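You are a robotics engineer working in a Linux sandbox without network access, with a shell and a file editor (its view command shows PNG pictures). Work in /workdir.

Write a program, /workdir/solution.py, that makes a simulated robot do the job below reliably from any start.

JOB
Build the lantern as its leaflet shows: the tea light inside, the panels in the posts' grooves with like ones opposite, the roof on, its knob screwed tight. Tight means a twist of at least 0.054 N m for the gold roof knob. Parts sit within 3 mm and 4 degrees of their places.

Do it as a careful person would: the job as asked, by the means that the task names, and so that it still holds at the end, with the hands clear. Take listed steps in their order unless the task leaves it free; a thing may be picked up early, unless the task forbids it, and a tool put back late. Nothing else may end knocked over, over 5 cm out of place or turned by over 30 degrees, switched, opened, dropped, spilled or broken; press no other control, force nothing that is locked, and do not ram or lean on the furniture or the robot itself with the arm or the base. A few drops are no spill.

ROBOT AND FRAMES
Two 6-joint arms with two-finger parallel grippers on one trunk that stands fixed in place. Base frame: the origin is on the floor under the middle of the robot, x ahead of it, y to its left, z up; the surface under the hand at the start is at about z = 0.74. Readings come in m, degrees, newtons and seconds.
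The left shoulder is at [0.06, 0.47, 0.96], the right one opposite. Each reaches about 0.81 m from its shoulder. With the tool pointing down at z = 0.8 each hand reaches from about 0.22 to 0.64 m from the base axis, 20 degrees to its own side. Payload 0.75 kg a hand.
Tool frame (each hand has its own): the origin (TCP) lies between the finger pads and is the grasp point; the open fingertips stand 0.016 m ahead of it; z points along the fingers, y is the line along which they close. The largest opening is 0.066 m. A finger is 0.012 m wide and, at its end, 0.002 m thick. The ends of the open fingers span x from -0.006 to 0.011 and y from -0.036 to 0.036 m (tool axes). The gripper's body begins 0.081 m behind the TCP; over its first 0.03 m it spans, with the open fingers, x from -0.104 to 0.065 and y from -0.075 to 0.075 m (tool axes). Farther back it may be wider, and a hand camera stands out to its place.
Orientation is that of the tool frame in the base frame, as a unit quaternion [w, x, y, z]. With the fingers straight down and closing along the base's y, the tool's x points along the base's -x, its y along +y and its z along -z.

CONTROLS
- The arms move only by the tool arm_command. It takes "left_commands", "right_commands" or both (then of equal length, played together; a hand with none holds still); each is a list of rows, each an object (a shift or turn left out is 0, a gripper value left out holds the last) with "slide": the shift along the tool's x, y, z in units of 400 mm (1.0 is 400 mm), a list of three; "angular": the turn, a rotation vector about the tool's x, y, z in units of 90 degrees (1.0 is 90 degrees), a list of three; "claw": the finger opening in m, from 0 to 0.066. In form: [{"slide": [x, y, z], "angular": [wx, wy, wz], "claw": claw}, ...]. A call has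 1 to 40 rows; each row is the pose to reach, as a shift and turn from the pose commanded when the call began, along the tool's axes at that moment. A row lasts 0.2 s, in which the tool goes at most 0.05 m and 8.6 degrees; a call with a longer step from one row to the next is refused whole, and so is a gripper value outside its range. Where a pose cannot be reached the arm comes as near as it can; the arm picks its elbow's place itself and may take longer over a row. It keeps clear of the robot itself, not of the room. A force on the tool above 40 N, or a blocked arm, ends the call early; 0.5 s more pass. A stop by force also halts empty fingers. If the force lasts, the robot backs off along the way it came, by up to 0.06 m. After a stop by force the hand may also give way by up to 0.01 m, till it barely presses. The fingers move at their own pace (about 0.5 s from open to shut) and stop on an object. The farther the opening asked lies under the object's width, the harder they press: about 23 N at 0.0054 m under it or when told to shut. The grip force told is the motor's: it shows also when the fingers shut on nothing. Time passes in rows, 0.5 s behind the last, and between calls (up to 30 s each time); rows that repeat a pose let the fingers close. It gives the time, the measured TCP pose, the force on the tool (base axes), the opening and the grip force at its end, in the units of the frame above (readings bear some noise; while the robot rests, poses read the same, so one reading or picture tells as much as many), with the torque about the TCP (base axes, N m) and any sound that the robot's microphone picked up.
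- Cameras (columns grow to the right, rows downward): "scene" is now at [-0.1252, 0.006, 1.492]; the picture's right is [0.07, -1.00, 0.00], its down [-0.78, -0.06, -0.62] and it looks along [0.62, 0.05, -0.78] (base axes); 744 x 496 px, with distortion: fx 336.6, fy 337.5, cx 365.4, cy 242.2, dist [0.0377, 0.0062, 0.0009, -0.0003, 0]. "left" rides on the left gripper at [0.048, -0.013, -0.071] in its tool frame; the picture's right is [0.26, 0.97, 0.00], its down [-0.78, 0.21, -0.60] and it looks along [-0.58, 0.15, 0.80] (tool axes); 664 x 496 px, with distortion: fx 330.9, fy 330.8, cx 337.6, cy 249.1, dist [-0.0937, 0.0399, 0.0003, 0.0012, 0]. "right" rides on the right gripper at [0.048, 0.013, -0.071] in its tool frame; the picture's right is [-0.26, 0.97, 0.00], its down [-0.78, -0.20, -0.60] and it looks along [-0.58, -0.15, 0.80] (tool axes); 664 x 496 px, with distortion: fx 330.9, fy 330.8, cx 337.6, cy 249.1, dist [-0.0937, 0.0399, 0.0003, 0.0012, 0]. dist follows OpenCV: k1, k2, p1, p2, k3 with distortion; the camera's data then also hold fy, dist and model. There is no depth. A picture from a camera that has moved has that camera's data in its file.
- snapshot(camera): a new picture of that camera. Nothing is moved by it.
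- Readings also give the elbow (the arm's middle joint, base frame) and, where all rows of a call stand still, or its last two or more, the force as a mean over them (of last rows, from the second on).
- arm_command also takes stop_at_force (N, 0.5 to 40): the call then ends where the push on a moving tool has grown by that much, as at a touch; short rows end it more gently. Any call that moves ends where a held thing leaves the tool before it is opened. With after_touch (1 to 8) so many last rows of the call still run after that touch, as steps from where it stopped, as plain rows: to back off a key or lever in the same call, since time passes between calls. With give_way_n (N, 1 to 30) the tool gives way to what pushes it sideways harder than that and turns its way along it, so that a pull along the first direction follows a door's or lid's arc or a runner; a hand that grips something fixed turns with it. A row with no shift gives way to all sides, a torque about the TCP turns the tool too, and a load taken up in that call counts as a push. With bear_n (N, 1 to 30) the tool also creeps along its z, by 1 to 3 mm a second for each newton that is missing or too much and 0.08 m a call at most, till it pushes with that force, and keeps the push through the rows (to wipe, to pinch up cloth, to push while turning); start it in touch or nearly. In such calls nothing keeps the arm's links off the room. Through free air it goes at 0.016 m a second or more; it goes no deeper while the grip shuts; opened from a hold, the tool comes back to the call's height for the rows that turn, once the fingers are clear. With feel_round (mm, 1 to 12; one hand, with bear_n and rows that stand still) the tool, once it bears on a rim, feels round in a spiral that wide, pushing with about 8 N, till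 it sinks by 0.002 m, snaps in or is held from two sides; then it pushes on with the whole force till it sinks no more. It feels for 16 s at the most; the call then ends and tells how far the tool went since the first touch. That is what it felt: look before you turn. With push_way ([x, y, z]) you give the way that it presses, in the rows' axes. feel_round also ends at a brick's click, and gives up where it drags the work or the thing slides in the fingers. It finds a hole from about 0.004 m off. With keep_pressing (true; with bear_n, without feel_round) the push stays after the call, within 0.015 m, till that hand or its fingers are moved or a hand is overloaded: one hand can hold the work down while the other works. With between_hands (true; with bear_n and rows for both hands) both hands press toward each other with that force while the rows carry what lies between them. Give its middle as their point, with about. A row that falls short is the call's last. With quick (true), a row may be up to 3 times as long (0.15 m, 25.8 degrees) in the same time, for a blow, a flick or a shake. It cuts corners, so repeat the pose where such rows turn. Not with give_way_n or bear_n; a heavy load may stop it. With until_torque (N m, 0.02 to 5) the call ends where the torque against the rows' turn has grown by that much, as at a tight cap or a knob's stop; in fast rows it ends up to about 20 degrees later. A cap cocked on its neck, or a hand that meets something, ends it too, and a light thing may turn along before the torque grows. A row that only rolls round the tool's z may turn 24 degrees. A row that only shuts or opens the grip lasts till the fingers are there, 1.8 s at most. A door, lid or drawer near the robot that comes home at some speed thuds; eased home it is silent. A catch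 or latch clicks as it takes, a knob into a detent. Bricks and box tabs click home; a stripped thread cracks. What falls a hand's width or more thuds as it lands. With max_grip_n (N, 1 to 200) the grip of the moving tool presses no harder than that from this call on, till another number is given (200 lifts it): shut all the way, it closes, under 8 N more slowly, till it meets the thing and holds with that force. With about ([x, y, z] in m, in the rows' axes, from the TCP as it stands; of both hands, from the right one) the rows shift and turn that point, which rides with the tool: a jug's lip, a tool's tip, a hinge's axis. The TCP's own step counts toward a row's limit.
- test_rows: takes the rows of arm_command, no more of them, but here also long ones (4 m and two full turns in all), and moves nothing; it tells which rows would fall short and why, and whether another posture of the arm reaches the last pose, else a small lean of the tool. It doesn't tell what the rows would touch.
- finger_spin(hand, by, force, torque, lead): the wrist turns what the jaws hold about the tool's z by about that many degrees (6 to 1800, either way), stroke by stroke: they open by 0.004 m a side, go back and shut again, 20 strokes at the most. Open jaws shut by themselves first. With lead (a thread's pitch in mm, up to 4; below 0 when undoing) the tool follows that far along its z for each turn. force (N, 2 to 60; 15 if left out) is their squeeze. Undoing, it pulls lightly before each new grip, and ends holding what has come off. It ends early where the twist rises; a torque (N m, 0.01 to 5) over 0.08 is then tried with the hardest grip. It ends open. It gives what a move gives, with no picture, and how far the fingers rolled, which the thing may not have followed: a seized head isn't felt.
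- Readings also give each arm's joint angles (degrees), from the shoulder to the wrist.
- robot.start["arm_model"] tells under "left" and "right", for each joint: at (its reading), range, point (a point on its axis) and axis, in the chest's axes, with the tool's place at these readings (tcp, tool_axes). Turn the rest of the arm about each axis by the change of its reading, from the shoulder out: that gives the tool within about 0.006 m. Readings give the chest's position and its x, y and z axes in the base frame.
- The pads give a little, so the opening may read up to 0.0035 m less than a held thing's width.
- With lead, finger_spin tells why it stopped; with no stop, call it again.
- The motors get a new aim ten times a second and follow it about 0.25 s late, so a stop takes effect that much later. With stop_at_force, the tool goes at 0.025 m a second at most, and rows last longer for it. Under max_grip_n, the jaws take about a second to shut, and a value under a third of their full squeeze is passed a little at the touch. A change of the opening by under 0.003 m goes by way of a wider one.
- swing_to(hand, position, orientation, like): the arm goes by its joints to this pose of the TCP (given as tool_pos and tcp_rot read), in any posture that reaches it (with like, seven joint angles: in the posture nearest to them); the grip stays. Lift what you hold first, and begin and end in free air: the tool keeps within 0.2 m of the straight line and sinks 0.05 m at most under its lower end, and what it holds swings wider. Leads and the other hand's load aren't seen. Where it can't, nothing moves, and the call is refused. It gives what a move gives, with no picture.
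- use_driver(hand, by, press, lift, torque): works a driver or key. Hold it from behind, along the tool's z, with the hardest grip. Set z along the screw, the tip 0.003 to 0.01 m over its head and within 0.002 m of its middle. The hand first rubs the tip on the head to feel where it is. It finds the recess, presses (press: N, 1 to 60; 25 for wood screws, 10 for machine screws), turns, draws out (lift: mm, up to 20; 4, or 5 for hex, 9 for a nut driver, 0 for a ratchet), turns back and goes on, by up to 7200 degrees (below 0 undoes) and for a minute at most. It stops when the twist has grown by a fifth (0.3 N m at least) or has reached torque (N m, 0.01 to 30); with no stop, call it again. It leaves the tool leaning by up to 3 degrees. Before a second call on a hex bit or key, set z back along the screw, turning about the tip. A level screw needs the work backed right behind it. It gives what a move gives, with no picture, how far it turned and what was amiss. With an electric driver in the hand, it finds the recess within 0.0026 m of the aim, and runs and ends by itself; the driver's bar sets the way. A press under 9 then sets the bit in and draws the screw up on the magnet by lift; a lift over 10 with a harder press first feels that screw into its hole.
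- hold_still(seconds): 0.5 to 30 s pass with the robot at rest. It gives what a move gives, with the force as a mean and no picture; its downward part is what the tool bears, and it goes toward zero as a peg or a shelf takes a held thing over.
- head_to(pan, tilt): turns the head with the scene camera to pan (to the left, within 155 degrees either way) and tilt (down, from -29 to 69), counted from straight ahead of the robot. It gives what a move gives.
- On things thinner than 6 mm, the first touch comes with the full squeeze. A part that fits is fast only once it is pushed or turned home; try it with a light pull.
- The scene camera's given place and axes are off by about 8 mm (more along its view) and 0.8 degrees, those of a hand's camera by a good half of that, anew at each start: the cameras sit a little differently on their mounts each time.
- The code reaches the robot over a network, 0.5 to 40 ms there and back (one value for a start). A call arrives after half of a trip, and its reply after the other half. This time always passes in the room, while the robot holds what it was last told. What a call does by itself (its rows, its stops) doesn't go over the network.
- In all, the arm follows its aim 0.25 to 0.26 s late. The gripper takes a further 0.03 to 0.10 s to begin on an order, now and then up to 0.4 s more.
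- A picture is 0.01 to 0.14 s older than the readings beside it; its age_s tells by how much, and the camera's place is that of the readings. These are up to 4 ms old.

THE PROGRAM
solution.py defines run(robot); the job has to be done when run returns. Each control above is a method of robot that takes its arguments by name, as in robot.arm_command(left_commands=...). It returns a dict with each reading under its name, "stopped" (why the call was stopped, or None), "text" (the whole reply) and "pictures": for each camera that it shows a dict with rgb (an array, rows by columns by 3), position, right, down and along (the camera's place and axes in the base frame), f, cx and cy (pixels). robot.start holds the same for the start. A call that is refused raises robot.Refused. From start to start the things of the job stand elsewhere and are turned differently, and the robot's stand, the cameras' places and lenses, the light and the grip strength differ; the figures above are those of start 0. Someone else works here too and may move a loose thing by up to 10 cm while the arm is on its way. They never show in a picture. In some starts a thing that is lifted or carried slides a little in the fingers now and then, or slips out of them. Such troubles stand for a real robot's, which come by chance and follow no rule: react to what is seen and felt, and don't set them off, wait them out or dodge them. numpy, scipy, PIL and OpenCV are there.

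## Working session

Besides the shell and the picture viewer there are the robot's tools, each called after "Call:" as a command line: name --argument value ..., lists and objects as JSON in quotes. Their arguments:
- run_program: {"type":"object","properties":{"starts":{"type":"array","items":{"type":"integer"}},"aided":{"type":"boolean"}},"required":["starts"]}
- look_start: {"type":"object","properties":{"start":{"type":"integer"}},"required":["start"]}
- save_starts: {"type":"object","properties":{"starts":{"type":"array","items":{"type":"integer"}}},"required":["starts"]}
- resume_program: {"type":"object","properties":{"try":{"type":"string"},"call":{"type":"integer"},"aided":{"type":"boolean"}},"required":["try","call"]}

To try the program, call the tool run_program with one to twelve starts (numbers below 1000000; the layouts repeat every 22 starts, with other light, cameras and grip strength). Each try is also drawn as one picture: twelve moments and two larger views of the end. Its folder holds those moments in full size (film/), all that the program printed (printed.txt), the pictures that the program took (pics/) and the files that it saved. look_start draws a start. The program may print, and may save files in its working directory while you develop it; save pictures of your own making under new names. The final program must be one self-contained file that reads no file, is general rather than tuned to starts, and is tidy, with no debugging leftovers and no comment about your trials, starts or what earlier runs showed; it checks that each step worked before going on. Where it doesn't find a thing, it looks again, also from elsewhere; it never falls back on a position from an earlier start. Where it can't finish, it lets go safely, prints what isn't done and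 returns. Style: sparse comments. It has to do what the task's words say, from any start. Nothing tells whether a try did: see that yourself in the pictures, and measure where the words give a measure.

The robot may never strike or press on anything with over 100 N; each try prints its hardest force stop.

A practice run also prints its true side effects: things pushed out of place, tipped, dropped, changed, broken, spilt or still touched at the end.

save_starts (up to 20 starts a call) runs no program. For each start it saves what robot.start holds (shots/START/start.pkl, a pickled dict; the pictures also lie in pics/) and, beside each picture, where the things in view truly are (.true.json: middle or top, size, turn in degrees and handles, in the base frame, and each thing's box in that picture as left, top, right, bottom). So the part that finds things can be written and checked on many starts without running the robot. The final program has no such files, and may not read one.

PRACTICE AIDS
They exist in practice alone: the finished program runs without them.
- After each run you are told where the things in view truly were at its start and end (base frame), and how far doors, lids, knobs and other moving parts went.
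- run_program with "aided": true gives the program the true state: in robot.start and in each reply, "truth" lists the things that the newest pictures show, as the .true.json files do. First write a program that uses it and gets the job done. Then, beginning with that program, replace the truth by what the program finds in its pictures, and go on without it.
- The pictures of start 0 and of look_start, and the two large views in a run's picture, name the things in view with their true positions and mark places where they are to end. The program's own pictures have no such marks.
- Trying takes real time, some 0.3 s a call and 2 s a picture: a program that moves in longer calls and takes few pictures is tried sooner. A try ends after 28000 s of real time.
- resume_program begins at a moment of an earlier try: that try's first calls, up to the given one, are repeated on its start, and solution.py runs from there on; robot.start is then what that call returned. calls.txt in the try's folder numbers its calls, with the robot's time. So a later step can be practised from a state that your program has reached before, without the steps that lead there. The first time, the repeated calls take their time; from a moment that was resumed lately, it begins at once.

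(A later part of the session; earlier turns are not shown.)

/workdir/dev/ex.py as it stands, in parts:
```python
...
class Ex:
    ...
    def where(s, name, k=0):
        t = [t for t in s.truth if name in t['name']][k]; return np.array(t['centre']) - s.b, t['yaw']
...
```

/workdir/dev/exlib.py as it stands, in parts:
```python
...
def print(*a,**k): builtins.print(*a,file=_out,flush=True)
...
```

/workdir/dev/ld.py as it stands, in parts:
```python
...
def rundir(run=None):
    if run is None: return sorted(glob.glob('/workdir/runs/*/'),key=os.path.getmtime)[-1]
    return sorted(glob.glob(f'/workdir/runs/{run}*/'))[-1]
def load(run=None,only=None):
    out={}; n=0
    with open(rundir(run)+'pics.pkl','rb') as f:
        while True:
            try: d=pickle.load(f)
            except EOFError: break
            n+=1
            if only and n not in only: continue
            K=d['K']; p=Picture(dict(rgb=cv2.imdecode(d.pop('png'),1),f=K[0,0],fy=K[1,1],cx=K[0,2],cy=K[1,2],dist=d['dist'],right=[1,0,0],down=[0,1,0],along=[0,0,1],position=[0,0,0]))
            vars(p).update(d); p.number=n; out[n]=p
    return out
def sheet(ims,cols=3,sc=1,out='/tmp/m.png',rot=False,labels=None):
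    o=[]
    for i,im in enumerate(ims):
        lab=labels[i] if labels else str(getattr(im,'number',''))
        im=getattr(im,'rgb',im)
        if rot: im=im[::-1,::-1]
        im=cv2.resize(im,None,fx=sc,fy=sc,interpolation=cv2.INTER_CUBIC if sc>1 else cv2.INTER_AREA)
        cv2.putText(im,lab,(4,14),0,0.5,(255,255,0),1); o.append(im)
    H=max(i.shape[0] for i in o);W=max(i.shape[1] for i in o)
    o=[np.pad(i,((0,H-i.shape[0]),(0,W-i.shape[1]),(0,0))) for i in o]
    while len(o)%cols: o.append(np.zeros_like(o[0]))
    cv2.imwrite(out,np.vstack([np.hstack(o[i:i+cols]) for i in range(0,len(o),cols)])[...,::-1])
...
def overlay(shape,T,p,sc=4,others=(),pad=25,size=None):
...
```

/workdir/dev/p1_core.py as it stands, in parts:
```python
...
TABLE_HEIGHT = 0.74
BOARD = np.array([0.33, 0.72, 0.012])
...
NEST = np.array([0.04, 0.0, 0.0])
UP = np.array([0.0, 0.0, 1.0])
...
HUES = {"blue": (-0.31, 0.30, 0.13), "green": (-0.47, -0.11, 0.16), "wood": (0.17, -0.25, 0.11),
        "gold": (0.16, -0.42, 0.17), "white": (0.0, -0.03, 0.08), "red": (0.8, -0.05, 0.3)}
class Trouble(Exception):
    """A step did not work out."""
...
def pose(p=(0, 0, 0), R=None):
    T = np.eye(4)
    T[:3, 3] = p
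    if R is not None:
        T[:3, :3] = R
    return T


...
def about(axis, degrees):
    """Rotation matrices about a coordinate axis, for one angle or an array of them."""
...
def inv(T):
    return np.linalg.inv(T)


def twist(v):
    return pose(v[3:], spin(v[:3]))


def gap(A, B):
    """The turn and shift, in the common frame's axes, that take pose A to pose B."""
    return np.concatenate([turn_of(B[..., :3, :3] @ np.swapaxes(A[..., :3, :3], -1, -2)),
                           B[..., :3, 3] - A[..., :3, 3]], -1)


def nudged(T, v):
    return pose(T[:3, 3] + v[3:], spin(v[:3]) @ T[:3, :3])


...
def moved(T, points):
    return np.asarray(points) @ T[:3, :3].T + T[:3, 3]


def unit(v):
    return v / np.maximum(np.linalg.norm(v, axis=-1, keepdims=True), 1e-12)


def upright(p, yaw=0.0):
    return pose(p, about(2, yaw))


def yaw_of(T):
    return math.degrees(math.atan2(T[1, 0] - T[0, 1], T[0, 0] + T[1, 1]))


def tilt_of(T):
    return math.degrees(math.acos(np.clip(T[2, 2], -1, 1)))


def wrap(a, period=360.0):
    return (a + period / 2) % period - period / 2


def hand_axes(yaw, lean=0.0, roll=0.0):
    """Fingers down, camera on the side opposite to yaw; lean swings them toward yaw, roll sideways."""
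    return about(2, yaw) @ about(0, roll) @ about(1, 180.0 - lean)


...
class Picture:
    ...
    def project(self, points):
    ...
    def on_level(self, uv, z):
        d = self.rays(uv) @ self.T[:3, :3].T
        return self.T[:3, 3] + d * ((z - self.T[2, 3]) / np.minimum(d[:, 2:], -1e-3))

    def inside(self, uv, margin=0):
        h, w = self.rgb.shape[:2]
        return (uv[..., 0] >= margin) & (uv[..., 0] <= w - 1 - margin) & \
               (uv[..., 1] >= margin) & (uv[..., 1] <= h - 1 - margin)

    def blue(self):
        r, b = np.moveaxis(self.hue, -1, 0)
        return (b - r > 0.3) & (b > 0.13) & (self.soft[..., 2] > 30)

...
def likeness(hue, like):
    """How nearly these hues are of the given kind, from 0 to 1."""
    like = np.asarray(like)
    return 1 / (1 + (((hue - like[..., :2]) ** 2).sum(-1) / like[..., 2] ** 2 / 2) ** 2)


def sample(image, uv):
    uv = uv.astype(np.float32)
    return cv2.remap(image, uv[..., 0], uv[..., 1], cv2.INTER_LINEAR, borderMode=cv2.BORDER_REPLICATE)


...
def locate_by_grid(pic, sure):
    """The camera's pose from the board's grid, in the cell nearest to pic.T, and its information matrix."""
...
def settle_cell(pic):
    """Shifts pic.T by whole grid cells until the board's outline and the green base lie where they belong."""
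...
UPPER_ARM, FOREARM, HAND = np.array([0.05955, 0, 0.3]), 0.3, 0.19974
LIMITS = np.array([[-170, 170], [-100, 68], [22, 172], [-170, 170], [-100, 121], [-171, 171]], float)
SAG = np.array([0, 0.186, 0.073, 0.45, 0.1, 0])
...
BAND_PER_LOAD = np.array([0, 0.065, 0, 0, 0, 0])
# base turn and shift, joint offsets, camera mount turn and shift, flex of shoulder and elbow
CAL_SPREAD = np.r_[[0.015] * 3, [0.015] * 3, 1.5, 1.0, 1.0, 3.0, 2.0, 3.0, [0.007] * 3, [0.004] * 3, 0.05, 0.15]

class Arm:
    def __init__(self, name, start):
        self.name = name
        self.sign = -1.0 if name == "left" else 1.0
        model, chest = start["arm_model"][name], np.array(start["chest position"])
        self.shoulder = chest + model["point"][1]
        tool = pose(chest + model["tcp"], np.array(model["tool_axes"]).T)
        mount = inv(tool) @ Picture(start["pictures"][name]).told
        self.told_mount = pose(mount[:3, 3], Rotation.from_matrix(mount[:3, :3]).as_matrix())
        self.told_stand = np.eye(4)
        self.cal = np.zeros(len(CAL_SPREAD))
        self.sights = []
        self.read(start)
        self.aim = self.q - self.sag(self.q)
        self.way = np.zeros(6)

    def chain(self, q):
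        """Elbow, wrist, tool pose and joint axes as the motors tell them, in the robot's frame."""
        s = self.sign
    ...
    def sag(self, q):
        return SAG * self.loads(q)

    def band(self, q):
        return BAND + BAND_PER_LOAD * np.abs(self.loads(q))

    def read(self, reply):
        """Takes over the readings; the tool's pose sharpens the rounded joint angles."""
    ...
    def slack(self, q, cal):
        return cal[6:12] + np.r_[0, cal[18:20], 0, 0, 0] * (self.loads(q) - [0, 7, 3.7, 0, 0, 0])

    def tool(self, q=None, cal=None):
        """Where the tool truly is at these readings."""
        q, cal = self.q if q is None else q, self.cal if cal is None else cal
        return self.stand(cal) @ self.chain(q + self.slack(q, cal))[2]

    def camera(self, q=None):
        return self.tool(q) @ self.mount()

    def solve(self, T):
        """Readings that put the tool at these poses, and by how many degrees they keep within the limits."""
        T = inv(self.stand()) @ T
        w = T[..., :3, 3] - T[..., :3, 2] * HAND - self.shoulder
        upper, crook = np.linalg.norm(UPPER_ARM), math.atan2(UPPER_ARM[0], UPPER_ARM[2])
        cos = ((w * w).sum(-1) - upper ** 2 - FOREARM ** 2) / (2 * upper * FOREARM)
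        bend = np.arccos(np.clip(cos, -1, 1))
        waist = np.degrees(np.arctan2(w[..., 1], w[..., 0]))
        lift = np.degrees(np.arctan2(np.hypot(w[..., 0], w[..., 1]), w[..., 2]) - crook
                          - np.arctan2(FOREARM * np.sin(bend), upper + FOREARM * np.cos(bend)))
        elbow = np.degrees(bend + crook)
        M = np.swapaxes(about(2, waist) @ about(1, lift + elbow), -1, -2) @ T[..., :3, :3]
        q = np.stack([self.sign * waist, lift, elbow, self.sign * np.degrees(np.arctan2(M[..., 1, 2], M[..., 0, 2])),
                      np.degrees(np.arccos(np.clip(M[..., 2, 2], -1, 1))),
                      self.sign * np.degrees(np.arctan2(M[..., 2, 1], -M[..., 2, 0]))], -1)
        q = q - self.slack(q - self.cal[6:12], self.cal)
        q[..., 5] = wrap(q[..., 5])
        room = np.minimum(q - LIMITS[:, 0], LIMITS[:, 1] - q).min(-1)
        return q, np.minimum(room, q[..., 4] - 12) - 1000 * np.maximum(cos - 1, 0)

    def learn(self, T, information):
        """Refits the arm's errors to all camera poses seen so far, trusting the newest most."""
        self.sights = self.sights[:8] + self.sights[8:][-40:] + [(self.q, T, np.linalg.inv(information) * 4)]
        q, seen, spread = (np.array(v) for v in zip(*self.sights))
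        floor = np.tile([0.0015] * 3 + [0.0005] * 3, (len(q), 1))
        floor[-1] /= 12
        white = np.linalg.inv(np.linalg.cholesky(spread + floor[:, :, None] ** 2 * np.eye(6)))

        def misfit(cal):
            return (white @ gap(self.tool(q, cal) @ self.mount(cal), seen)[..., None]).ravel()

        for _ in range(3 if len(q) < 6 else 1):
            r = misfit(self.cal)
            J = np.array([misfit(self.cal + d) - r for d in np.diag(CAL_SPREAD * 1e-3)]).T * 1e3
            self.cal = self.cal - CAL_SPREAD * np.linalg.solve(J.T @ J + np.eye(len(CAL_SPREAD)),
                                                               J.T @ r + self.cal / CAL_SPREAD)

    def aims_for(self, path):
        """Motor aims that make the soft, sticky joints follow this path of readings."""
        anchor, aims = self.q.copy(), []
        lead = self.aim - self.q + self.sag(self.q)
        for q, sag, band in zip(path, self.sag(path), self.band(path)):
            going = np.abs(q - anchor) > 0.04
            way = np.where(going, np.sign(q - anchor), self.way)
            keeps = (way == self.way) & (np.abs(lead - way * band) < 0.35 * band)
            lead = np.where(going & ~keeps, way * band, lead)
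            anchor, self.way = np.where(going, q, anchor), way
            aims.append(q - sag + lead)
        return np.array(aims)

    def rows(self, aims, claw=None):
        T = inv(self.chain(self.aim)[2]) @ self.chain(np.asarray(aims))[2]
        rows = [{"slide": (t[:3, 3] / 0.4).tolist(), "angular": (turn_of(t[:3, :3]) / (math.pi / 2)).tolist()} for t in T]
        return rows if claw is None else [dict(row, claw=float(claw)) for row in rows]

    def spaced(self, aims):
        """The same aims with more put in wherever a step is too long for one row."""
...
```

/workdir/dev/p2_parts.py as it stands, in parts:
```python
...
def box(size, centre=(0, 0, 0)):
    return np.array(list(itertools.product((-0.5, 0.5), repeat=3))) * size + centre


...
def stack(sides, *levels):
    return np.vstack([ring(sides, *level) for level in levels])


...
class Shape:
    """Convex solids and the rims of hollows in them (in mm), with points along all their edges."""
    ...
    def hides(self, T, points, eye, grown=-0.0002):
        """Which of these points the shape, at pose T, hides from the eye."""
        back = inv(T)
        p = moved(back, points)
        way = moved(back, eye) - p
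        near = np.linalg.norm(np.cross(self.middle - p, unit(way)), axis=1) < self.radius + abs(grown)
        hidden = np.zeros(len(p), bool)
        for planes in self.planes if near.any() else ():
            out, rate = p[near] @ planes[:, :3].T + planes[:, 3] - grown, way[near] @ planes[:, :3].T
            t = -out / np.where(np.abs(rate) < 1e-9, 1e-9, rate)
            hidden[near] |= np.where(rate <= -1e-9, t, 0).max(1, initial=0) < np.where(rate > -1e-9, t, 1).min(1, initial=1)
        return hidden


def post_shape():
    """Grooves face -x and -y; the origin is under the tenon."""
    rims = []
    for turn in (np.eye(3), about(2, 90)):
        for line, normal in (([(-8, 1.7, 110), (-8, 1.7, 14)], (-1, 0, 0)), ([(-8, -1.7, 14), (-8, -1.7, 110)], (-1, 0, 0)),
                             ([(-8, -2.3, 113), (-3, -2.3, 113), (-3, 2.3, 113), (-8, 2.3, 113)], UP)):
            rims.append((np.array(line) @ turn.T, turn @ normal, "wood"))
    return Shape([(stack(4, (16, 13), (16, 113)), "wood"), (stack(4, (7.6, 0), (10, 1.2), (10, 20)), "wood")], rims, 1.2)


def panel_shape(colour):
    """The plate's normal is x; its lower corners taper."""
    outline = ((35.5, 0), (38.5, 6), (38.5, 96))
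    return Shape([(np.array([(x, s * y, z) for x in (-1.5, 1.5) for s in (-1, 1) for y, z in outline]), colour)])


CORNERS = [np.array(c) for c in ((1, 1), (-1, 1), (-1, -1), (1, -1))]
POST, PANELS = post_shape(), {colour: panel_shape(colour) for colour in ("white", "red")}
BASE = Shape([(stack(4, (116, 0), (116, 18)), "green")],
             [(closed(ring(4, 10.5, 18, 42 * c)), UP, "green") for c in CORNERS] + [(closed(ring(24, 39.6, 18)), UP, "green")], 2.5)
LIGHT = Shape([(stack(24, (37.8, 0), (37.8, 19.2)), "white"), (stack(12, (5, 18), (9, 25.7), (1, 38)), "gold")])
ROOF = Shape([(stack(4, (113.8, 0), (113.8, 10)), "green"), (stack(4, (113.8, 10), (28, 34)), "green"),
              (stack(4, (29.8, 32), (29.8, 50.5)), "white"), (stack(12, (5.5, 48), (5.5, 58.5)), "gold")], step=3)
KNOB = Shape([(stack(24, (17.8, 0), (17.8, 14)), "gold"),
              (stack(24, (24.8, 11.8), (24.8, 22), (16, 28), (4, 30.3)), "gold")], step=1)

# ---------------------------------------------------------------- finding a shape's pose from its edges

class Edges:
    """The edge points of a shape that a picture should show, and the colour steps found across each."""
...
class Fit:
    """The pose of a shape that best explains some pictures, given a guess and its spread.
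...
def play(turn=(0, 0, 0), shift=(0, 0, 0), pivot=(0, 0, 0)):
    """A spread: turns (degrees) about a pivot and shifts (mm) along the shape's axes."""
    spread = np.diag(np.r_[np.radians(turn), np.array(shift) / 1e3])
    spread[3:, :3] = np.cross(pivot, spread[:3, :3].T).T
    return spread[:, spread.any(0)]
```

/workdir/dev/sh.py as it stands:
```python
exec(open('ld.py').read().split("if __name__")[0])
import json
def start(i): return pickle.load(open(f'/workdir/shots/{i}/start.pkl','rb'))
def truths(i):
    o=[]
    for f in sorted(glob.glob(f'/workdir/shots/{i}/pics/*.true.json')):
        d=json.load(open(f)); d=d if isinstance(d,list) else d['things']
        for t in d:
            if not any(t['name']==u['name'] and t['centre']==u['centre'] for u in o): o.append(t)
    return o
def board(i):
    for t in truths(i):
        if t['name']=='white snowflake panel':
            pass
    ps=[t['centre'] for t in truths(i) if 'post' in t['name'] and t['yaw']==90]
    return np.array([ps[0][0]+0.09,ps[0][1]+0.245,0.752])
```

View /tmp/m.png

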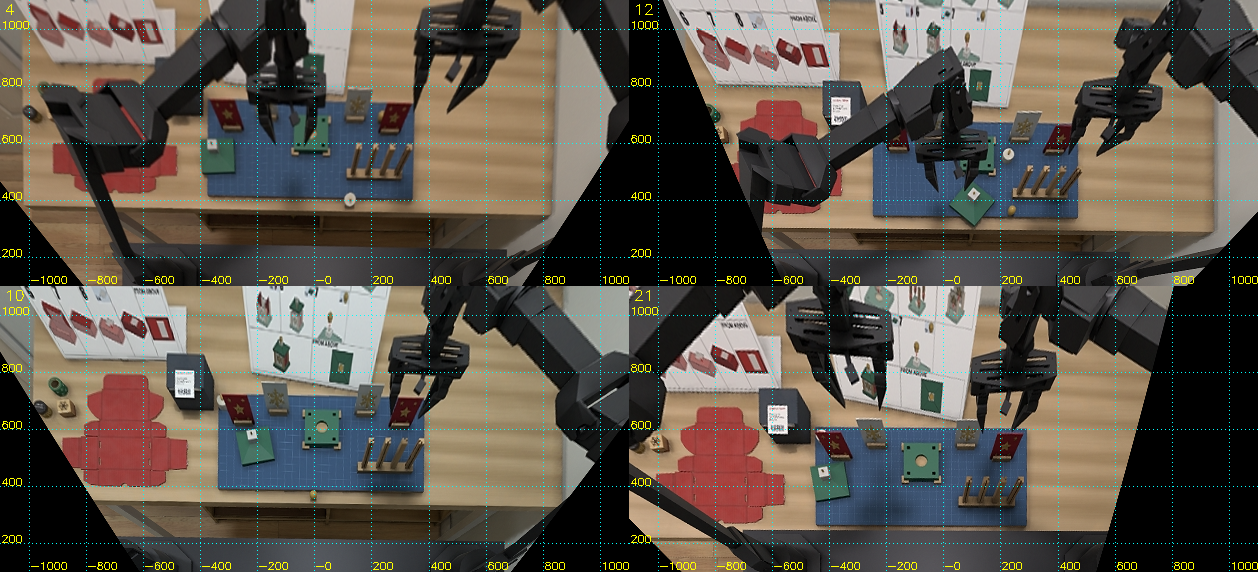

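```bash
cd /workdir/dev; python3 - <<'E'
import re
s=open('p1_core.py').read()
s=s.replace("bend = np.arccos(np.clip(cos, -1, 1))\n        waist","bend = np.arccos(np.clip(cos, -1, 0.985))\n        waist")
s=s.replace("return q, np.minimum(room, q[..., 4] - 12) - 1000 * np.maximum(cos - 1, 0)","return q, np.minimum(np.minimum(room, q[..., 4] - 12), 300 * (0.985 - cos))")
s=s.replace("LIMITS = np.array([[-170, 170], [-100, 68], [22, 172]","LIMITS = np.array([[-170, 170], [-100, 68], [10, 172]")
open('p1_core.py','w').write(s)
s=open('p2_parts.py').read()
s=s.replace('''        return hidden


def post_shape''','''        return hidden

    def distance(self, T, points):
        """A close lower bound on how far these points are from the shape at pose T."""
        p = moved(inv(T), points)
        least = np.full(p.shape[:-1], np.inf)
        for planes, (half, centre) in zip(self.planes, self.bounds):
            out = np.abs(p - centre) - half
            d = np.sqrt((np.maximum(out, 0) ** 2).sum(-1)) + np.minimum(out.max(-1), 0)
            near = d < 0.04
            d[near] = np.maximum(d[near], (p[near] @ planes[:, :3].T + planes[:, 3]).max(-1, initial=-1))
            least = np.minimum(least, d)
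        return least


def block(x, y, z, colour="wood"):
    return np.array(list(itertools.product(x, y, z)), float), colour


def post_shape''')
s=s.replace('''

# ---------------------------------------------------------------- finding a shape''','''
RACK_SEATS = [(-0.09, -0.145 - 0.05 * k, 0.001) for k in range(4)]
STAND_SEATS = [(0.1, -0.15, 0), (0.1, 0.15, 0), (0.06, -0.27, 0), (0.06, 0.27, 0)]
PLATE = Shape([block((-165, 165), (-360, 360), (-12, 0), "blue")], step=6)
HOLDERS = [Shape([block((-105, -75), (-315, -125), (0, 14))], step=4),
           Shape([block((-26.5, 106.5), (-66.5, 66.5), (0, 8))], step=50)] + \\
          [Shape([block((1e3 * x - 10, 1e3 * x + 10), (1e3 * y - 30, 1e3 * y + 30), (0, 16))], step=4) for x, y, _ in STAND_SEATS]
TABLE = Shape([block((-1500, 1500), (-1500, 1500), (-50, -12))], step=1000)
# what stands behind and beside the board's own place, and the robot's stand in the robot's frame
SURROUNDINGS = Shape([block((200, 900), (-300, 1200), (-12, 270)), block((100, 300), (378, 520), (-12, 66)),
                      block((-300, 300), (465, 1200), (-12, -4))], step=1000)
ROBOT_STAND = Shape([block((-400, 185), (-800, 800), (0, 865)), block((-40, 150), (-560, -380), (0, 1000)),
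                     block((-40, 150), (380, 560), (0, 1000))], step=1000)


# ---------------------------------------------------------------- finding a shape''',1).replace("step=1)\n\nRACK","step=1)\nRACK")
open('p2_parts.py','w').write(s)
E
git mv 2>/dev/null; mv p3_rig.py p4_rig.py
cat > p3_plan.py <<'E'


# ---------------------------------------------------------------- planning

PAD = np.array([0.0025, 0.0, 0.011])


def hand_balls():
    """Balls that fill the gripper: centre, radius and the side to which each moves as the fingers open."""
    balls, z = [], 14.5
    while z > -62:
        s = (16 - z) / 68
        r = 1.5 + 12 * min(s, 1)
        low, high = -5 - 23 * s + r, 10.5 + 19.5 * s - r
        balls += [(x, side * r, z, r, side) for side in (-1, 1) for x in np.linspace(low, high, math.ceil((high - low) / r / 1.5) + 1)]
        z -= 1.3 * r
    for xs, ys, zs, r in (((-17, 0, 17), np.linspace(-63, 63, 7), (-88,), 20), ((49,), (-13, 0, 13), (-82,), 18),
                          ((-92, -62), (-6, 6), (-116,), 25), ((0,), (0,), (-125, -160, -200), 36)):
        balls += [(*centre, r, 0) for centre in itertools.product(xs, ys, zs)]
    balls = np.array(balls)
    return balls[:, :3] / 1e3, balls[:, 3] / 1e3, np.outer(balls[:, 4], (0, 0.5, 0))


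BALLS, BALL_RADII, BALL_TRAVEL = hand_balls()


def grips(spots, yaws, leans):
    """Tool poses in a part's frame that put the finger pads on one of these spots."""
    axes = [hand_axes(yaw, lean) for yaw in yaws for lean in leans]
    return np.array([pose(spot - R @ PAD, R) for spot in np.array(spots) / 1e3 for R in axes])


class Part:
    """A piece of the kit: where it is, how it may be gripped and into which turns it is symmetric."""

    def __init__(self, name, shape, width, grips, symmetry, T=None):
        self.name, self.shape, self.width, self.grips, self.symmetry, self.T = name, shape, width, grips, symmetry, T
        self.opening = min(width + 0.016, 0.062)
        self.outline = shape.points[::max(1, len(shape.points) // 120)]
        self.done = False


def kit():
    quarters, around, leans = range(0, 360, 90), range(0, 360, 15), range(-15, 50, 5)
    return (Part("tea light", LIGHT, 0.0378, grips([(0, 0, 14), (0, 0, 16.5)], around, range(-20, 51, 10)), 15),
            [Part("post", POST, 0.016, grips([(0, 0, 88)], quarters, leans), 360, pose(seat)) for seat in RACK_SEATS],
            [Part("panel", PANELS["white"], 0.003, grips([(0, y, z) for y in (-10, 0, 10) for z in (78, 84)], (90, 270), leans),
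                  180, pose(seat)) for seat in STAND_SEATS],
            Part("roof", ROOF, 0.0298, grips([(0, 0, 42), (0, 0, 45)], quarters, range(-45, 50, 5)), 90),
            Part("knob", KNOB, 0.0248, grips([(0, 0, 15)], around, range(-20, 51, 10)), 15))


def clearance(arm, q, opening, obstacles, load=None):
    """For each set of joint readings, how far the arm and the points it carries stay from the obstacles."""
    q = np.atleast_2d(q)
    T, stand = arm.tool(q), arm.stand()
    elbow, wrist = (moved(stand, p)[:, None] for p in arm.chain(q + arm.slack(q, arm.cal))[:2])
    local = np.vstack([BALLS + BALL_TRAVEL * opening] + ([] if load is None else [load]))
    points = np.concatenate([local @ np.swapaxes(T[:, :3, :3], 1, 2) + T[:, None, :3, 3],
                             elbow + (wrist - elbow) * np.linspace(0, 0.85, 7)[:, None]], 1)
    radii = np.r_[BALL_RADII, np.zeros(len(local) - len(BALLS)), [0.04] * 7]
    least = np.full(points.shape[:2], 0.05)
    for shape, at in obstacles:
        near = np.linalg.norm(points - moved(at, shape.middle), axis=2) - radii < shape.radius + 0.05
        if near.any():
            least[near] = np.minimum(least[near], shape.distance(at, points[near]) - np.broadcast_to(radii, near.shape)[near])
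    return least.min(1)


def raised(T, heights):
    """The poses T (one or many), each lifted by each of the heights."""
    T = np.repeat(np.asarray(T)[..., None, :, :], len(heights), -3)
    T[..., 2, 3] += heights
    return T


def strain(q, room):
    """How poorly a posture suits fine work: a stretched arm or a straight wrist follows its aim roughly."""
    stretch = 1 / np.sin(np.radians(np.maximum(q[..., 2] - 11, 4)) / 2)
    return np.maximum(stretch, 1.4) + (np.maximum(50 - q[..., 4], 0) / 30) ** 2 + np.maximum(8 - room, 0) / 8


def cheapest(costs, extra, patience=400):
    """The index with the least sum of a known cost and a further one that is dear to work out."""
    best, least = None, np.inf
    for flat in np.argsort(costs, axis=None)[:patience]:
        index = np.unravel_index(flat, costs.shape)
        if costs[index] >= least - 0.05:
            break
        total = costs[index] + extra(*index)
        if total < least:
            best, least = index, total
    return best, least


def tightness(room, wanted=0.008):
    return np.inf if room < 0.0012 else 3 * max(1 - room / wanted, 0) ** 2


def plan_move(arm, part, goals, obstacles, rise, options=None, care=1.0):
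    """The cost, grip and goal with which this arm best takes the part up and lowers it from rise above a goal."""
    options = part.grips if options is None else options
    pick, pick_room = arm.solve(raised(part.T @ options, (0, 0.012, 0.03, 0.05)))
    put, put_room = arm.solve(raised(np.array(goals)[None] @ options[:, None], np.linspace(0, rise, 4)))
    lean = np.degrees(np.arcsin((np.array(goals)[None] @ options[:, None])[..., 2, 0]))
    off_centre = np.linalg.norm(moved(np.eye(4), options[:, :3, :3] @ PAD + options[:, :3, 3])[:, :2], axis=1)
    costs = care * strain(put, put_room).mean(-1) + (0.3 * strain(pick, pick_room)[:, 0] + 15 * off_centre)[:, None] \
        + (np.abs(lean + 12) / 35) ** 2
    costs[(put_room.min(-1) < 0) | (pick_room[:, :3].min(-1) < 0)[:, None]] = np.inf
    pick_costs = {}

    def collisions(i, k):
        if i not in pick_costs:
            pick_costs[i] = tightness(min(clearance(arm, pick[i], part.opening, obstacles).min(),
                                          clearance(arm, pick[i, 1:], part.opening, [(part.shape, part.T)]).min() + 0.004))
        if pick_costs[i] == np.inf:
            return np.inf
        return pick_costs[i] + tightness(clearance(arm, put[i, k], part.width + 0.01, obstacles).min(), 0.005)

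    index, cost = cheapest(costs, collisions, 3000)
    return (cost, None, None) if index is None else (cost, options[index[0]], goals[index[1]])


def between(arm, a, b, step=0.015):
    """Joint readings from a (left out) to b, no farther apart than the step."""
    ends = arm.chain(np.array([a, b]))[2]
    length = max(np.linalg.norm(ends[0, :3, 3] - ends[1, :3, 3]), np.abs(b - a).max() * 0.0035)
    n = max(1, math.ceil(length / step))
    return a + np.outer(np.arange(1, n + 1) / n, b - a)


def plan_path(arm, goal, opening, obstacles, load=None):
    """Joint readings that lead up from where the arm is, across and down to the goal, clear of the obstacles."""
    heights = np.arange(17) * 0.0125
    up, down = (arm.solve(raised(arm.tool(q), heights))[0] for q in (arm.q, goal))
    for column, q in ((up, arm.q), (down, goal)):
        column[:, 5] = np.clip(q[5] + wrap(column[:, 5] - q[5]), *LIMITS[5])
        column[:, 4] = np.maximum(column[:, 4], 8)
    up_room, down_room = (clearance(arm, column, opening, obstacles, load) for column in (up, down))

    def usable(room):
        return [k for k in (0, 2, 4, 7, 10, 13, 16) if room[:k + 1].min() > min(room[0], 0.004) - 0.003]

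    best = (-np.inf, None)
    for i, k, hump in sorted(itertools.product(usable(up_room), usable(down_room), (0, 8, 18, 30)),
                             key=lambda c: c[0] + c[1] + 0.8 * c[2]):
        ends = min(up_room[i], down_room[k])
        if ends <= best[0]:
            continue
        across = between(arm, up[i], down[k])
        across[:, 1] -= hump * np.sin(np.pi * np.arange(1, len(across) + 1) / len(across)) ** 0.6
        room = min(ends, clearance(arm, across, opening, obstacles, load).min())
        if room > best[0]:
            best = room, np.vstack([up[1:i + 1], across, down[:k][::-1]])
        if room > 0.018:
            break
    if best[0] < 0.004:
        raise Trouble("no free way for the arm")
    return best[1]
E
cat > t_plan.py <<'E'
exec(open('sh.py').read())
import time
np.set_printoptions(precision=1)
def describe(arm,part,r):
    c,H,G=r
    if H is None: return '%s: none'%part.name
    qp,rp=arm.solve(part.T@H); qg,rg=arm.solve(G@H)
    return '%-9s cost %.1f lean %3.0f yaw %4.0f spot %s pick el %3.0f put %s'%(part.name,c,-np.degrees(np.arcsin((G@H)[2,0])),np.degrees(np.arctan2(-(G@H)[1,0],-(G@H)[0,0])),moved(H,PAD)*1e3,qp[2],qg)
if __name__=='__main__':
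  for B in ([0.43,-0.18],[0.43,-0.25],[0.43,-0.31]):
    print(B); t0=time.time()
    a=Arm('right',start(0)); a.told_stand=pose([-B[0]+0.04,-B[1],-0.752])
    light,posts,panels,roof,knob=kit(); parts=posts+panels
    fixed=[(s,np.eye(4)) for s in [PLATE,TABLE]+HOLDERS]+[(BASE,pose(NEST)),(ROBOT_STAND,a.told_stand)]
    def obs(p): return fixed+[(o.shape,o.T) for o in parts if o is not p]
    for p,yaw,k in zip(posts,(0,0,90,-90),(0,2,1,3)):
        p.T=upright(p.T[:3,3],yaw); G=upright(NEST+np.r_[CORNERS[k]*0.042,0.005],90*k)
        r=plan_move(a,p,[G],obs(p),0.03); print(describe(a,p,r)); p.T=G
    for p,(c,yaw) in zip(panels,(((1,0),0),((-1,0),0),((0,1),90),((0,-1),90))):
        G=[upright(NEST+np.r_[np.array(c)*0.042,0.019],yaw+f) for f in (0,180)]
        r=plan_move(a,p,G,obs(p),0.11); print(describe(a,p,r)); p.T=G[0]
    n=0;out=[]
    for i in range(22):
        t=[t for t in truths(i) if 'lantern roof' in t['name']][0]; c=np.array(t['centre'])-board(i); roof.T=upright([c[0],c[1],0],t['yaw'])
        r=plan_move(a,roof,[upright(NEST+[0,0,0.11],y) for y in (0,90,180,270)],obs(roof),0.025); out.append(r[0])
    print('roof',np.array(out),time.time()-t0)
E
python3 t_plan.py
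```

```text
[0.43, -0.18]
post      cost 2.3 lean  20 yaw   90 spot [ 0.  0. 88.] pick el 140 put [ 32.5  34.3  81.5  20.6  55.  -68.1]
post      cost 1.8 lean  10 yaw   90 spot [ 0.  0. 88.] pick el 135 put [ 33.1  17.7 108.   11.   49.4 -63.7]
post      cost 1.9 lean  15 yaw   90 spot [ 0.  0. 88.] pick el 142 put [ 40.5  24.2  98.   15.1  48.9 -58.6]
post      cost 2.0 lean  15 yaw   90 spot [ 0.  0. 88.] pick el 140 put [ 25.4  28.3  91.   16.5  55.3 -73.4]
panel     cost 2.2 lean  20 yaw   90 spot [ 0.  0. 78.] pick el  98 put [ 28.1  30.2  87.9  21.8  54.2 -73.5]
panel     cost 2.3 lean  25 yaw   90 spot [ 0.  0. 78.] pick el  56 put [ 31.8  18.2 110.   32.   42.7 -80.3]
panel     cost 2.1 lean  20 yaw   -0 spot [ 0.  0. 78.] pick el 109 put [ 47.9  27.   93.5 -20.1  47.5  60. ]
panel     cost 3.6 lean  35 yaw   -0 spot [ 0.  0. 84.] pick el  37 put [ 44.6  14.9 118.4 -51.8  30.8  86.5]
roof [2.1 2.1 2.5 2.3 2.8 2.5 2.3 2.6 2.1 2.1 2.2 2.2 1.9 2.8 2.3 3.3 3.7 2.3 3.6 2.1 3.6 2.9] 2.733454465866089
[0.43, -0.25]
post      cost 2.0 lean  20 yaw   90 spot [ 0.  0. 88.] pick el 142 put [ 25.   28.5  91.8  22.8  53.2 -77.7]
post      cost 1.8 lean  10 yaw   90 spot [ 0.  0. 88.] pick el 140 put [ 23.7  12.6 115.9  12.3  48.1 -74.3]
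post      cost 1.8 lean  10 yaw   90 spot [ 0.  0. 88.] pick el 140 put [ 34.8  18.9 106.   10.8  49.9 -61.8]
post      cost 1.9 lean  15 yaw   90 spot [ 0.  0. 88.] pick el 135 put [ 17.   24.2  98.1  17.7  54.6 -82.9]
panel     cost 2.0 lean  15 yaw   90 spot [ 0.  0. 78.] pick el  99 put [ 22.2  26.   94.   16.9  55.4 -76.9]
panel     cost 2.1 lean  15 yaw   90 spot [ 0.  0. 78.] pick el  65 put [ 27.1  14.1 113.5  18.4  46.9 -74.9]
panel     cost 1.9 lean  15 yaw   -0 spot [ 0.  0. 78.] pick el 106 put [ 39.5  20.8 102.8 -13.3  45.5  48. ]
panel     cost 2.5 lean  20 yaw   -0 spot [ 0.  0. 84.] pick el  46 put [ 30.7  11.1 118.  -17.8  34.9  43.9]
roof [1.9 1.9 2.1 2.  2.2 2.1 2.  2.  1.9 1.9 2.  2.  1.8 2.2 2.  2.1 2.1 2.  2.1 1.9 2.3 2.2] 0.6699943542480469
[0.43, -0.31]
post      cost 1.9 lean  15 yaw   90 spot [ 0.  0. 88.] pick el 141 put [ 20.   25.4  96.   17.4  54.6 -79.6]
post      cost 1.8 lean  10 yaw  -90 spot [ 0.  0. 88.] pick el 139 put [ 24.9  13.1 115.2 -10.9  56.5 121.3]
post      cost 1.8 lean  10 yaw   90 spot [ 0.  0. 88.] pick el 136 put [ 27.1  14.1 113.5  11.9  48.3 -70.5]
post      cost 1.8 lean  15 yaw   90 spot [ 0.  0. 88.] pick el 128 put [  9.1  22.  101.7  18.1  55.2 -91.2]
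panel     cost 1.9 lean  15 yaw   90 spot [ 0.  0. 78.] pick el  99 put [ 14.7  23.   99.2  17.7  55.3 -85.2]
panel     cost 2.0 lean  15 yaw   90 spot [ 0.  0. 78.] pick el  78 put [ 18.2  10.6 118.9  19.5  47.4 -84.7]
panel     cost 1.8 lean  10 yaw   -0 spot [ 0.  0. 78.] pick el 103 put [ 31.   17.3 107.7  -7.1  46.7  35.5]
panel     cost 2.2 lean  15 yaw   -0 spot [ 0.  0. 84.] pick el  61 put [ 20.4   8.9 119.9  -8.5  37.4  26.5]
roof [1.8 1.8 1.9 1.9 2.  1.9 1.9 1.9 1.8 1.8 1.9 1.9 1.8 2.  1.9 1.9 1.9 1.9 1.9 1.9 2.  2. ] 0.5194516181945801
```

```bash
cd /workdir/dev; python3 - <<'E'
s=open('p1_core.py').read()
s=s.replace('''# base turn and shift, joint offsets, camera mount turn and shift, flex of shoulder and elbow
CAL_SPREAD = np.r_[[0.015] * 3, [0.015] * 3, 1.5, 1.0, 1.0, 3.0, 2.0, 3.0, [0.007] * 3, [0.004] * 3, 0.05, 0.15]''',
'''# base turn and shift, joint offsets, camera mount turn and shift, flex of shoulder and elbow, the board's last slide
CAL_SPREAD = np.r_[[0.015] * 6, 1.5, 1.0, 1.0, 3.0, 2.0, 3.0, [0.007] * 3, [0.004] * 3, 0.05, 0.15, 0.02, 0.01, 0.01]''')
s=s.replace('''        self.way = np.zeros(6)

    def chain''','''        self.way = np.zeros(6)
        self.trim = np.zeros((3, 6))

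    def chain''')
s=s.replace('''[(self.q, T, np.linalg.inv(information) * 4)]
        q, seen, spread = (np.array(v) for v in zip(*self.sights))''','''[(self.q, T, np.linalg.inv(information) * 4, False)]
        q, seen, spread, earlier = (np.array(v) for v in zip(*self.sights))''')
s=s.replace('''            return (white @ gap(self.tool(q, cal) @ self.mount(cal), seen)[..., None]).ravel()''',
'''            now = np.where(earlier[:, None, None], twist(np.r_[0, 0, cal[20:23], 0]) @ seen, seen)
            return (white @ gap(self.tool(q, cal) @ self.mount(cal), now)[..., None]).ravel()''')
s=s.replace("for _ in range(3 if len(q) < 6 else 1):","for _ in range(3 if (~earlier).sum() < 6 else 1):")
s=s.replace('''    def aims_for(self, path):''','''    def rebase(self, M):
        """Carries the calibration over to a board that has moved by M."""
        last = twist(np.r_[0, 0, self.cal[20:23], 0])
        self.sights = [(q, inv(M) @ (last @ T if earlier else T), spread, True) for q, T, spread, earlier in self.sights]
        self.told_stand = inv(M) @ self.told_stand
        self.cal[20:23] = 0

    def aims_for(self, path, start=None):''')
s=s.replace('''        anchor, aims = self.q.copy(), []
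        lead = self.aim - self.q + self.sag(self.q)
''','''        anchor, aims = self.q if start is None else start, []
        lead = self.aim - anchor + self.sag(anchor)
''')
s=s.replace('''            keeps = (way == self.way) & (np.abs(lead - way * band) < 0.35 * band)
            lead = np.where(going & ~keeps, way * band, lead)
''','''            usual = way * band + self.trim[way.astype(int), range(6)]
            keeps = (way == self.way) & (np.abs(lead - usual) < 0.35 * band)
            lead = np.where(going & ~keeps, usual, lead)
''')
s=s.replace('''    def rows(self, aims''','''    def adapt(self, start):
        """Learns from a free move how far each joint trails its aim."""
        going = (self.q - start) * self.way > 0.8
        excess = self.aim - self.q + self.sag(self.q) - self.way * self.band(self.q)
        index = self.way.astype(int), range(6)
        self.trim[index] += 0.2 * going * np.clip(excess - self.trim[index], -0.6, 0.6)

    def rows(self, aims''')
open('p1_core.py','w').write(s)
s=open('p3_plan.py').read()
s=s.replace("np.vstack([up[1:i + 1], across, down[:k][::-1]])","np.vstack([up[1:i + 1][::-2][::-1], across[::-2][::-1], down[:k][::2][::-1]])")
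s+='''

def plan_view(arm, point, distances, obstacles, screens, side=None):
    """Joint readings from which the hand's camera sees this point, if wanted along a given compass direction."""
    mount = arm.mount()
    sight = mount[:3, :3] @ unit(np.array([0, -0.25, 1]))
    axes = np.array([hand_axes(yaw, lean) for yaw in range(0, 360, 20) for lean in range(-40, 41, 10)])
    T = np.tile(np.eye(4), (len(distances), len(axes), 1, 1))
    T[..., :3, :3] = axes
    eyes = point - np.array(distances)[:, None, None] * (axes @ sight)
    T[..., :3, 3] = eyes - axes @ mount[:3, 3]
    q, room = arm.solve(T)
    way = axes @ sight
    wanted = -UP if side is None else unit(np.r_[about(2, side)[:2, 0], -1.6])
    costs = 6 * (1 - way @ wanted) + 0.15 * strain(q, room) + np.abs(q - arm.q).max(-1) / 250 + 0.3 * np.arange(len(distances))[:, None]
    costs[room < 2] = np.inf
    probes = point + box((0.024, 0.024, 0.012))

    def hindrance(i, k):
        hidden = np.zeros(len(probes), bool)
        for shape, at in screens:
            hidden |= shape.hides(at, probes, eyes[i, k])
        return 4 * hidden.mean() + tightness(clearance(arm, q[i, k], arm.width, obstacles)[0] - 0.015, 0.02)

    index, _ = cheapest(costs, hindrance)
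    if index is None:
        raise Trouble("no place to look from")
    return q[index]
'''
open('p3_plan.py','w').write(s)
E
cat > p4_rig.py <<'E'


# ---------------------------------------------------------------- moving and looking

class Rig:
    """The robot, moved and read in the board's frame."""

    def __init__(self, robot):
        self.robot = robot
        self.left, self.right = self.arms = [Arm(name, robot.start) for name in ("left", "right")]
        self.reply = robot.start

    def take(self, reply):
        self.reply = reply
        for arm in self.arms:
            arm.read(reply)

    def command(self, aims, claw=None, **options):
        """Plays each arm's motor aims together; False if the call was cut short."""
        self.take(self.robot.arm_command(**{arm.name + "_commands": arm.rows(part, claw) for arm, part in aims.items()}, **options))
        reply = self.reply
        if reply["stopped"] or "as far as the arm can" in reply["text"]:
            note("cut short", reply["stopped"], [l for l in reply["text"].split("\n") if not l.startswith(("left_", "right_", "chest", "head"))])
            for arm in aims:
                self.anchor(arm)
            self.reply = reply
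            return False
        for arm, part in aims.items():
            arm.aim = part[-1]
        return True

    def anchor(self, arm):
        """Makes the arm's aim known again, where it stands."""
        arm.aim, arm.way = arm.q - arm.sag(arm.q), np.zeros(6)
        T = arm.chain(arm.aim)[2]
        x, y, z, w = Rotation.from_matrix(T[:3, :3]).as_quat().tolist()
        try:
            self.take(self.robot.swing_to(hand=arm.name, position=T[:3, 3].tolist(), orientation=[w, x, y, z],
                                          like=np.insert(arm.aim, 2, 0).tolist()))
        except self.robot.Refused:
            note("anchor refused")
            arm.aim = arm.q.copy()

    def follow(self, arm, path, claw=None, free=True, **options):
        start, aims = arm.q, arm.spaced(arm.aims_for(np.asarray(path)))
        for first in range(0, len(aims), 40):
            if not self.command({arm: aims[first:first + 40]}, claw, **options):
                return False
        if free:
            arm.adapt(start)
        return True

    def glide(self, arm, T, step=0.012, **options):
        """Moves the tool straight to T."""
        start = arm.tool()
        d = gap(start, T)
        n = max(1, math.ceil(max(np.linalg.norm(d[3:]), 0.15 * np.linalg.norm(d[:3])) / step))
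        path, room = arm.solve(np.array([nudged(start, d * k / n) for k in range(1, n + 1)]))
        if room[-1] < -4 or np.abs(path[-1] - arm.q).max() > 120:
            raise Trouble("a pose is out of reach")
        return self.follow(arm, path, **options)

    def grip(self, arm, width, **options):
        self.command({arm: [arm.aim]}, width, **options)

    def look(self, arm):
        """A picture from the hand, placed by the board's grid where that shows."""
        reply = self.robot.snapshot(camera=arm.name)
        pic = Picture(reply["pictures"][arm.name], arm.camera())
        guess = pic.T
        found = len(arm.sights) > 2 and locate_by_grid(pic, True) or locate_by_grid(pic, False)
        if found:
            pic.T = found[0]
            if len(arm.sights) > 1 or settle_cell(pic):
                arm.learn(pic.T, found[1])
            else:
                found = None
        note("look", arm.name, "miss", gap(guess, pic.T) * ([57.3] * 3 + [1e3] * 3) if found else None)
        pic.placed, pic.T = bool(found), arm.camera()
        keep(pic, arm, reply)
        return pic
E
cat > p5_find.py <<'E'


# ---------------------------------------------------------------- finding things

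def locate_board(pic):
    """The board's pose in the robot's frame; the scene picture is then placed in the board's frame."""
    value = pic.blue().astype(np.float32) - (likeness(pic.hue, HUES["wood"]) > 0.3)
    cell, best = 0.006, (0, None)
    grid = np.stack(np.meshgrid(np.arange(-0.45, 0.45, cell), np.arange(-0.85, 0.85, cell), 0, indexing="ij"), -1)[:, :, 0]
    for yaw in range(-45, 46, 3):
        points = moved(upright([0.5, 0, TABLE_HEIGHT + BOARD[2]], yaw), grid)
        uv = pic.project(points)
        cover = cv2.blur(sample(value, uv) * pic.inside(uv), tuple(int(n) for n in BOARD[1::-1] / cell))
        if cover.max() > best[0]:
            best = cover.max(), upright(points[np.unravel_index(cover.argmax(), cover.shape)], yaw)
    if best[0] < 0.15:
        raise Trouble("the board is not in view")
    fit = Fit(PLATE, best[1], play((0.8, 0.8, 2), (10, 10, 6)), [pic])
    note("board", best[0], fit.support, fit.seen, fit.T[:3, 3], yaw_of(fit.T), tilt_of(fit.T))
    if fit.support < 0.3:
        raise Trouble("the board's edges are not clear")
    pic.T = inv(fit.T) @ pic.told
    return upright(pic.on_level(pic.project([[0, 0, 0]]), 0)[0] * 0 + level_point(pic.told[:3, 3], fit.T[:3, 3]), yaw_of(fit.T))


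def level_point(eye, point):
    return eye + (point - eye) * (TABLE_HEIGHT + BOARD[2] - eye[2]) / (point - eye)[2]
E
sed -i 's/pic.on_level(pic.project(\[\[0, 0, 0\]\]), 0)\[0\] \* 0 + //' p5_find.py
cat > dbg.py <<'E'


import os, pickle
np.set_printoptions(precision=2, suppress=True, linewidth=220)
_out = open('out.txt', 'w') if 'runs' in os.getcwd() else None
_n = [0]; _truth = {}
U6 = np.array([57.3] * 3 + [1e3] * 3)
def show(T): return np.r_[T[:3, 3] * 1e3, yaw_of(T), tilt_of(T)]
def note(*a):
    print(*[round(float(x), 3) if isinstance(x, (float, np.floating)) else x for x in a], file=_out, flush=True)
def keep(pic, arm, reply):
    if _out is None: return
    _n[0] += 1
    d = {k: v for k, v in vars(pic).items() if k in ('K', 'dist', 'T', 'told', 'placed')}
    d['png'] = cv2.imencode('.png', pic.rgb)[1]; d['truth'] = reply.get('truth'); d['name'] = 'scene'
    if arm: d.update(name=arm.name, q=arm.q, cal=arm.cal, mount=arm.mount(), tool=arm.tool(), width=arm.width)
    pic.number = _n[0]; pic.truth = d['truth']
    note('  pic', _n[0])
    with open('pic%03d.pkl' % _n[0], 'wb') as f: pickle.dump(d, f)
E
python3 - <<'E'
s=open('/workdir/dev/ld.py').read()
a=s.index('def load('); b=s.index('def sheet(')
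s=s[:a]+'''def load(run=None,only=None):
    out={}
    for f in sorted(glob.glob(rundir(run)+'pic[0-9]*.pkl')):
        n=int(f[-7:-4])
        if only and n not in only: continue
        d=pickle.load(open(f,'rb'))
        K=d['K']; p=Picture(dict(rgb=cv2.imdecode(d.pop('png'),1),f=K[0,0],fy=K[1,1],cx=K[0,2],cy=K[1,2],dist=d['dist'],right=[1,0,0],down=[0,1,0],along=[0,0,1],position=[0,0,0]))
        vars(p).update(d); p.number=n; out[n]=p
    return out
'''+s[b:]
open('/workdir/dev/ld.py','w').write(s)
E
cat > /tmp/l.py <<'E'
exec(open('sh.py').read())
import time
_note=note; L=[]
def note(*a): L.append(a)
for i in range(24):
    p=Picture(start(i)['pictures']['scene']); t=time.time(); T=locate_board(p); b=board(i)
    print(i,(T[:3,3]-b)*1e3,'%.2f'%yaw_of(T),np.array(L[-1][1:4]),'cam',(p.T[:3,3]+b-p.told[:3,3])*1e3,'%.1f'%(time.time()-t))
E
python3 /tmp/l.py
```

```text
0 [13.17 -3.31  0.  ] 0.02 [  0.5    0.74 194.99] cam [-19.96   1.91 -11.3 ] 0.3
1 [ 9.44 -1.95 -0.  ] 0.22 [  0.56   0.85 249.75] cam [ -8.88   1.76 -26.02] 0.2
2 [-0.01  1.27  0.  ] -0.53 [  0.55   0.71 204.77] cam [-16.64  -6.58  -9.18] 0.2
3 [13.93 -7.7   0.  ] -0.59 [  0.54   0.72 263.69] cam [-25.49   2.01  -9.53] 0.2
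4 [21.41 -8.4   0.  ] -0.86 [  0.52   0.67 170.39] cam [-36.33   2.08   5.8 ] 0.2
5 [  1.82 -16.25  -0.  ] -0.34 [  0.56   0.61 325.18] cam [-10.93   6.19 -24.97] 0.2
6 [8.1  9.65 0.  ] 0.27 [  0.53   0.75 209.04] cam [-18.64  -3.8  -16.91] 0.2
7 [ 14.26 -12.55   0.  ] -0.98 [  0.56   0.71 226.93] cam [-19.17  -0.38 -18.97] 0.2
8 [9.25 9.29 0.  ] 0.10 [  0.51   0.67 177.11] cam [-22.25  -8.54 -13.  ] 0.2
9 [3.52 9.37 0.  ] 1.16 [  0.54   0.75 227.72] cam [-25.14  -0.59  -9.52] 0.2
10 [-4.49  4.98  0.  ] -0.50 [  0.5    0.59 404.29] cam [-27.29  -4.54  -7.57] 0.2
11 [1.28 8.79 0.  ] 0.35 [  0.53   0.78 219.42] cam [-26.17  -2.3   -9.68] 0.2
12 [ 2.58 16.78  0.  ] -0.15 [  0.41   0.56 342.76] cam [-32.07  -6.79  -3.13] 0.2
13 [-3.8   2.12  0.  ] 0.40 [  0.49   0.72 153.13] cam [-25.06  -5.08  -6.16] 0.2
14 [ -4.46 -16.99   0.  ] -0.63 [  0.5    0.79 150.12] cam [-20.36   3.25 -14.51] 0.2
15 [11.33  2.99  0.  ] -0.05 [  0.57   0.69 184.56] cam [-27.95  -7.05 -10.28] 0.2
16 [18.88 -9.17  0.  ] -0.59 [  0.57   0.62 289.99] cam [-27.08  -4.96 -14.16] 0.2
17 [22.44  4.65 -0.  ] 1.07 [  0.54   0.67 198.89] cam [-30.54   1.65  -9.89] 0.2
18 [-12.57 -13.94   0.  ] -0.99 [  0.51   0.69 190.71] cam [-21.77   1.58 -15.27] 0.2
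19 [4.57 4.11 0.  ] -0.11 [  0.55   0.86 238.78] cam [-17.42  -0.33  -6.09] 0.2
20 [ 5.89 16.31  0.  ] 0.30 [  0.54   0.69 192.16] cam [-21.72 -10.65  -3.27] 0.2
21 [28.4   5.19  0.  ] -0.10 [  0.59   0.64 420.89] cam [-35.06  -1.28 -15.4 ] 0.2
22 [ 35.58 -16.52  -0.  ] -0.79 [  0.52   0.68 247.05] cam [-30.42   1.15 -17.58] 0.2
23 [-9.39  2.88  0.  ] -0.41 [  0.5    0.84 192.17] cam [-16.8   -1.4    9.21] 0.2
```

```bash
cd /workdir/dev; cat > /tmp/l.py <<'E'
exec(open('sh.py').read())
def note(*a): pass
ims=[]
for i in (10,21):
    p=Picture(start(i)['pictures']['scene']); T=locate_board(p); b=board(i)
    ims.append(overlay(PLATE,np.eye(4),p,size=1200)[::-1,::-1].copy())
sheet(ims,1)
E
python3 /tmp/l.py
```

```text
(no output)
```

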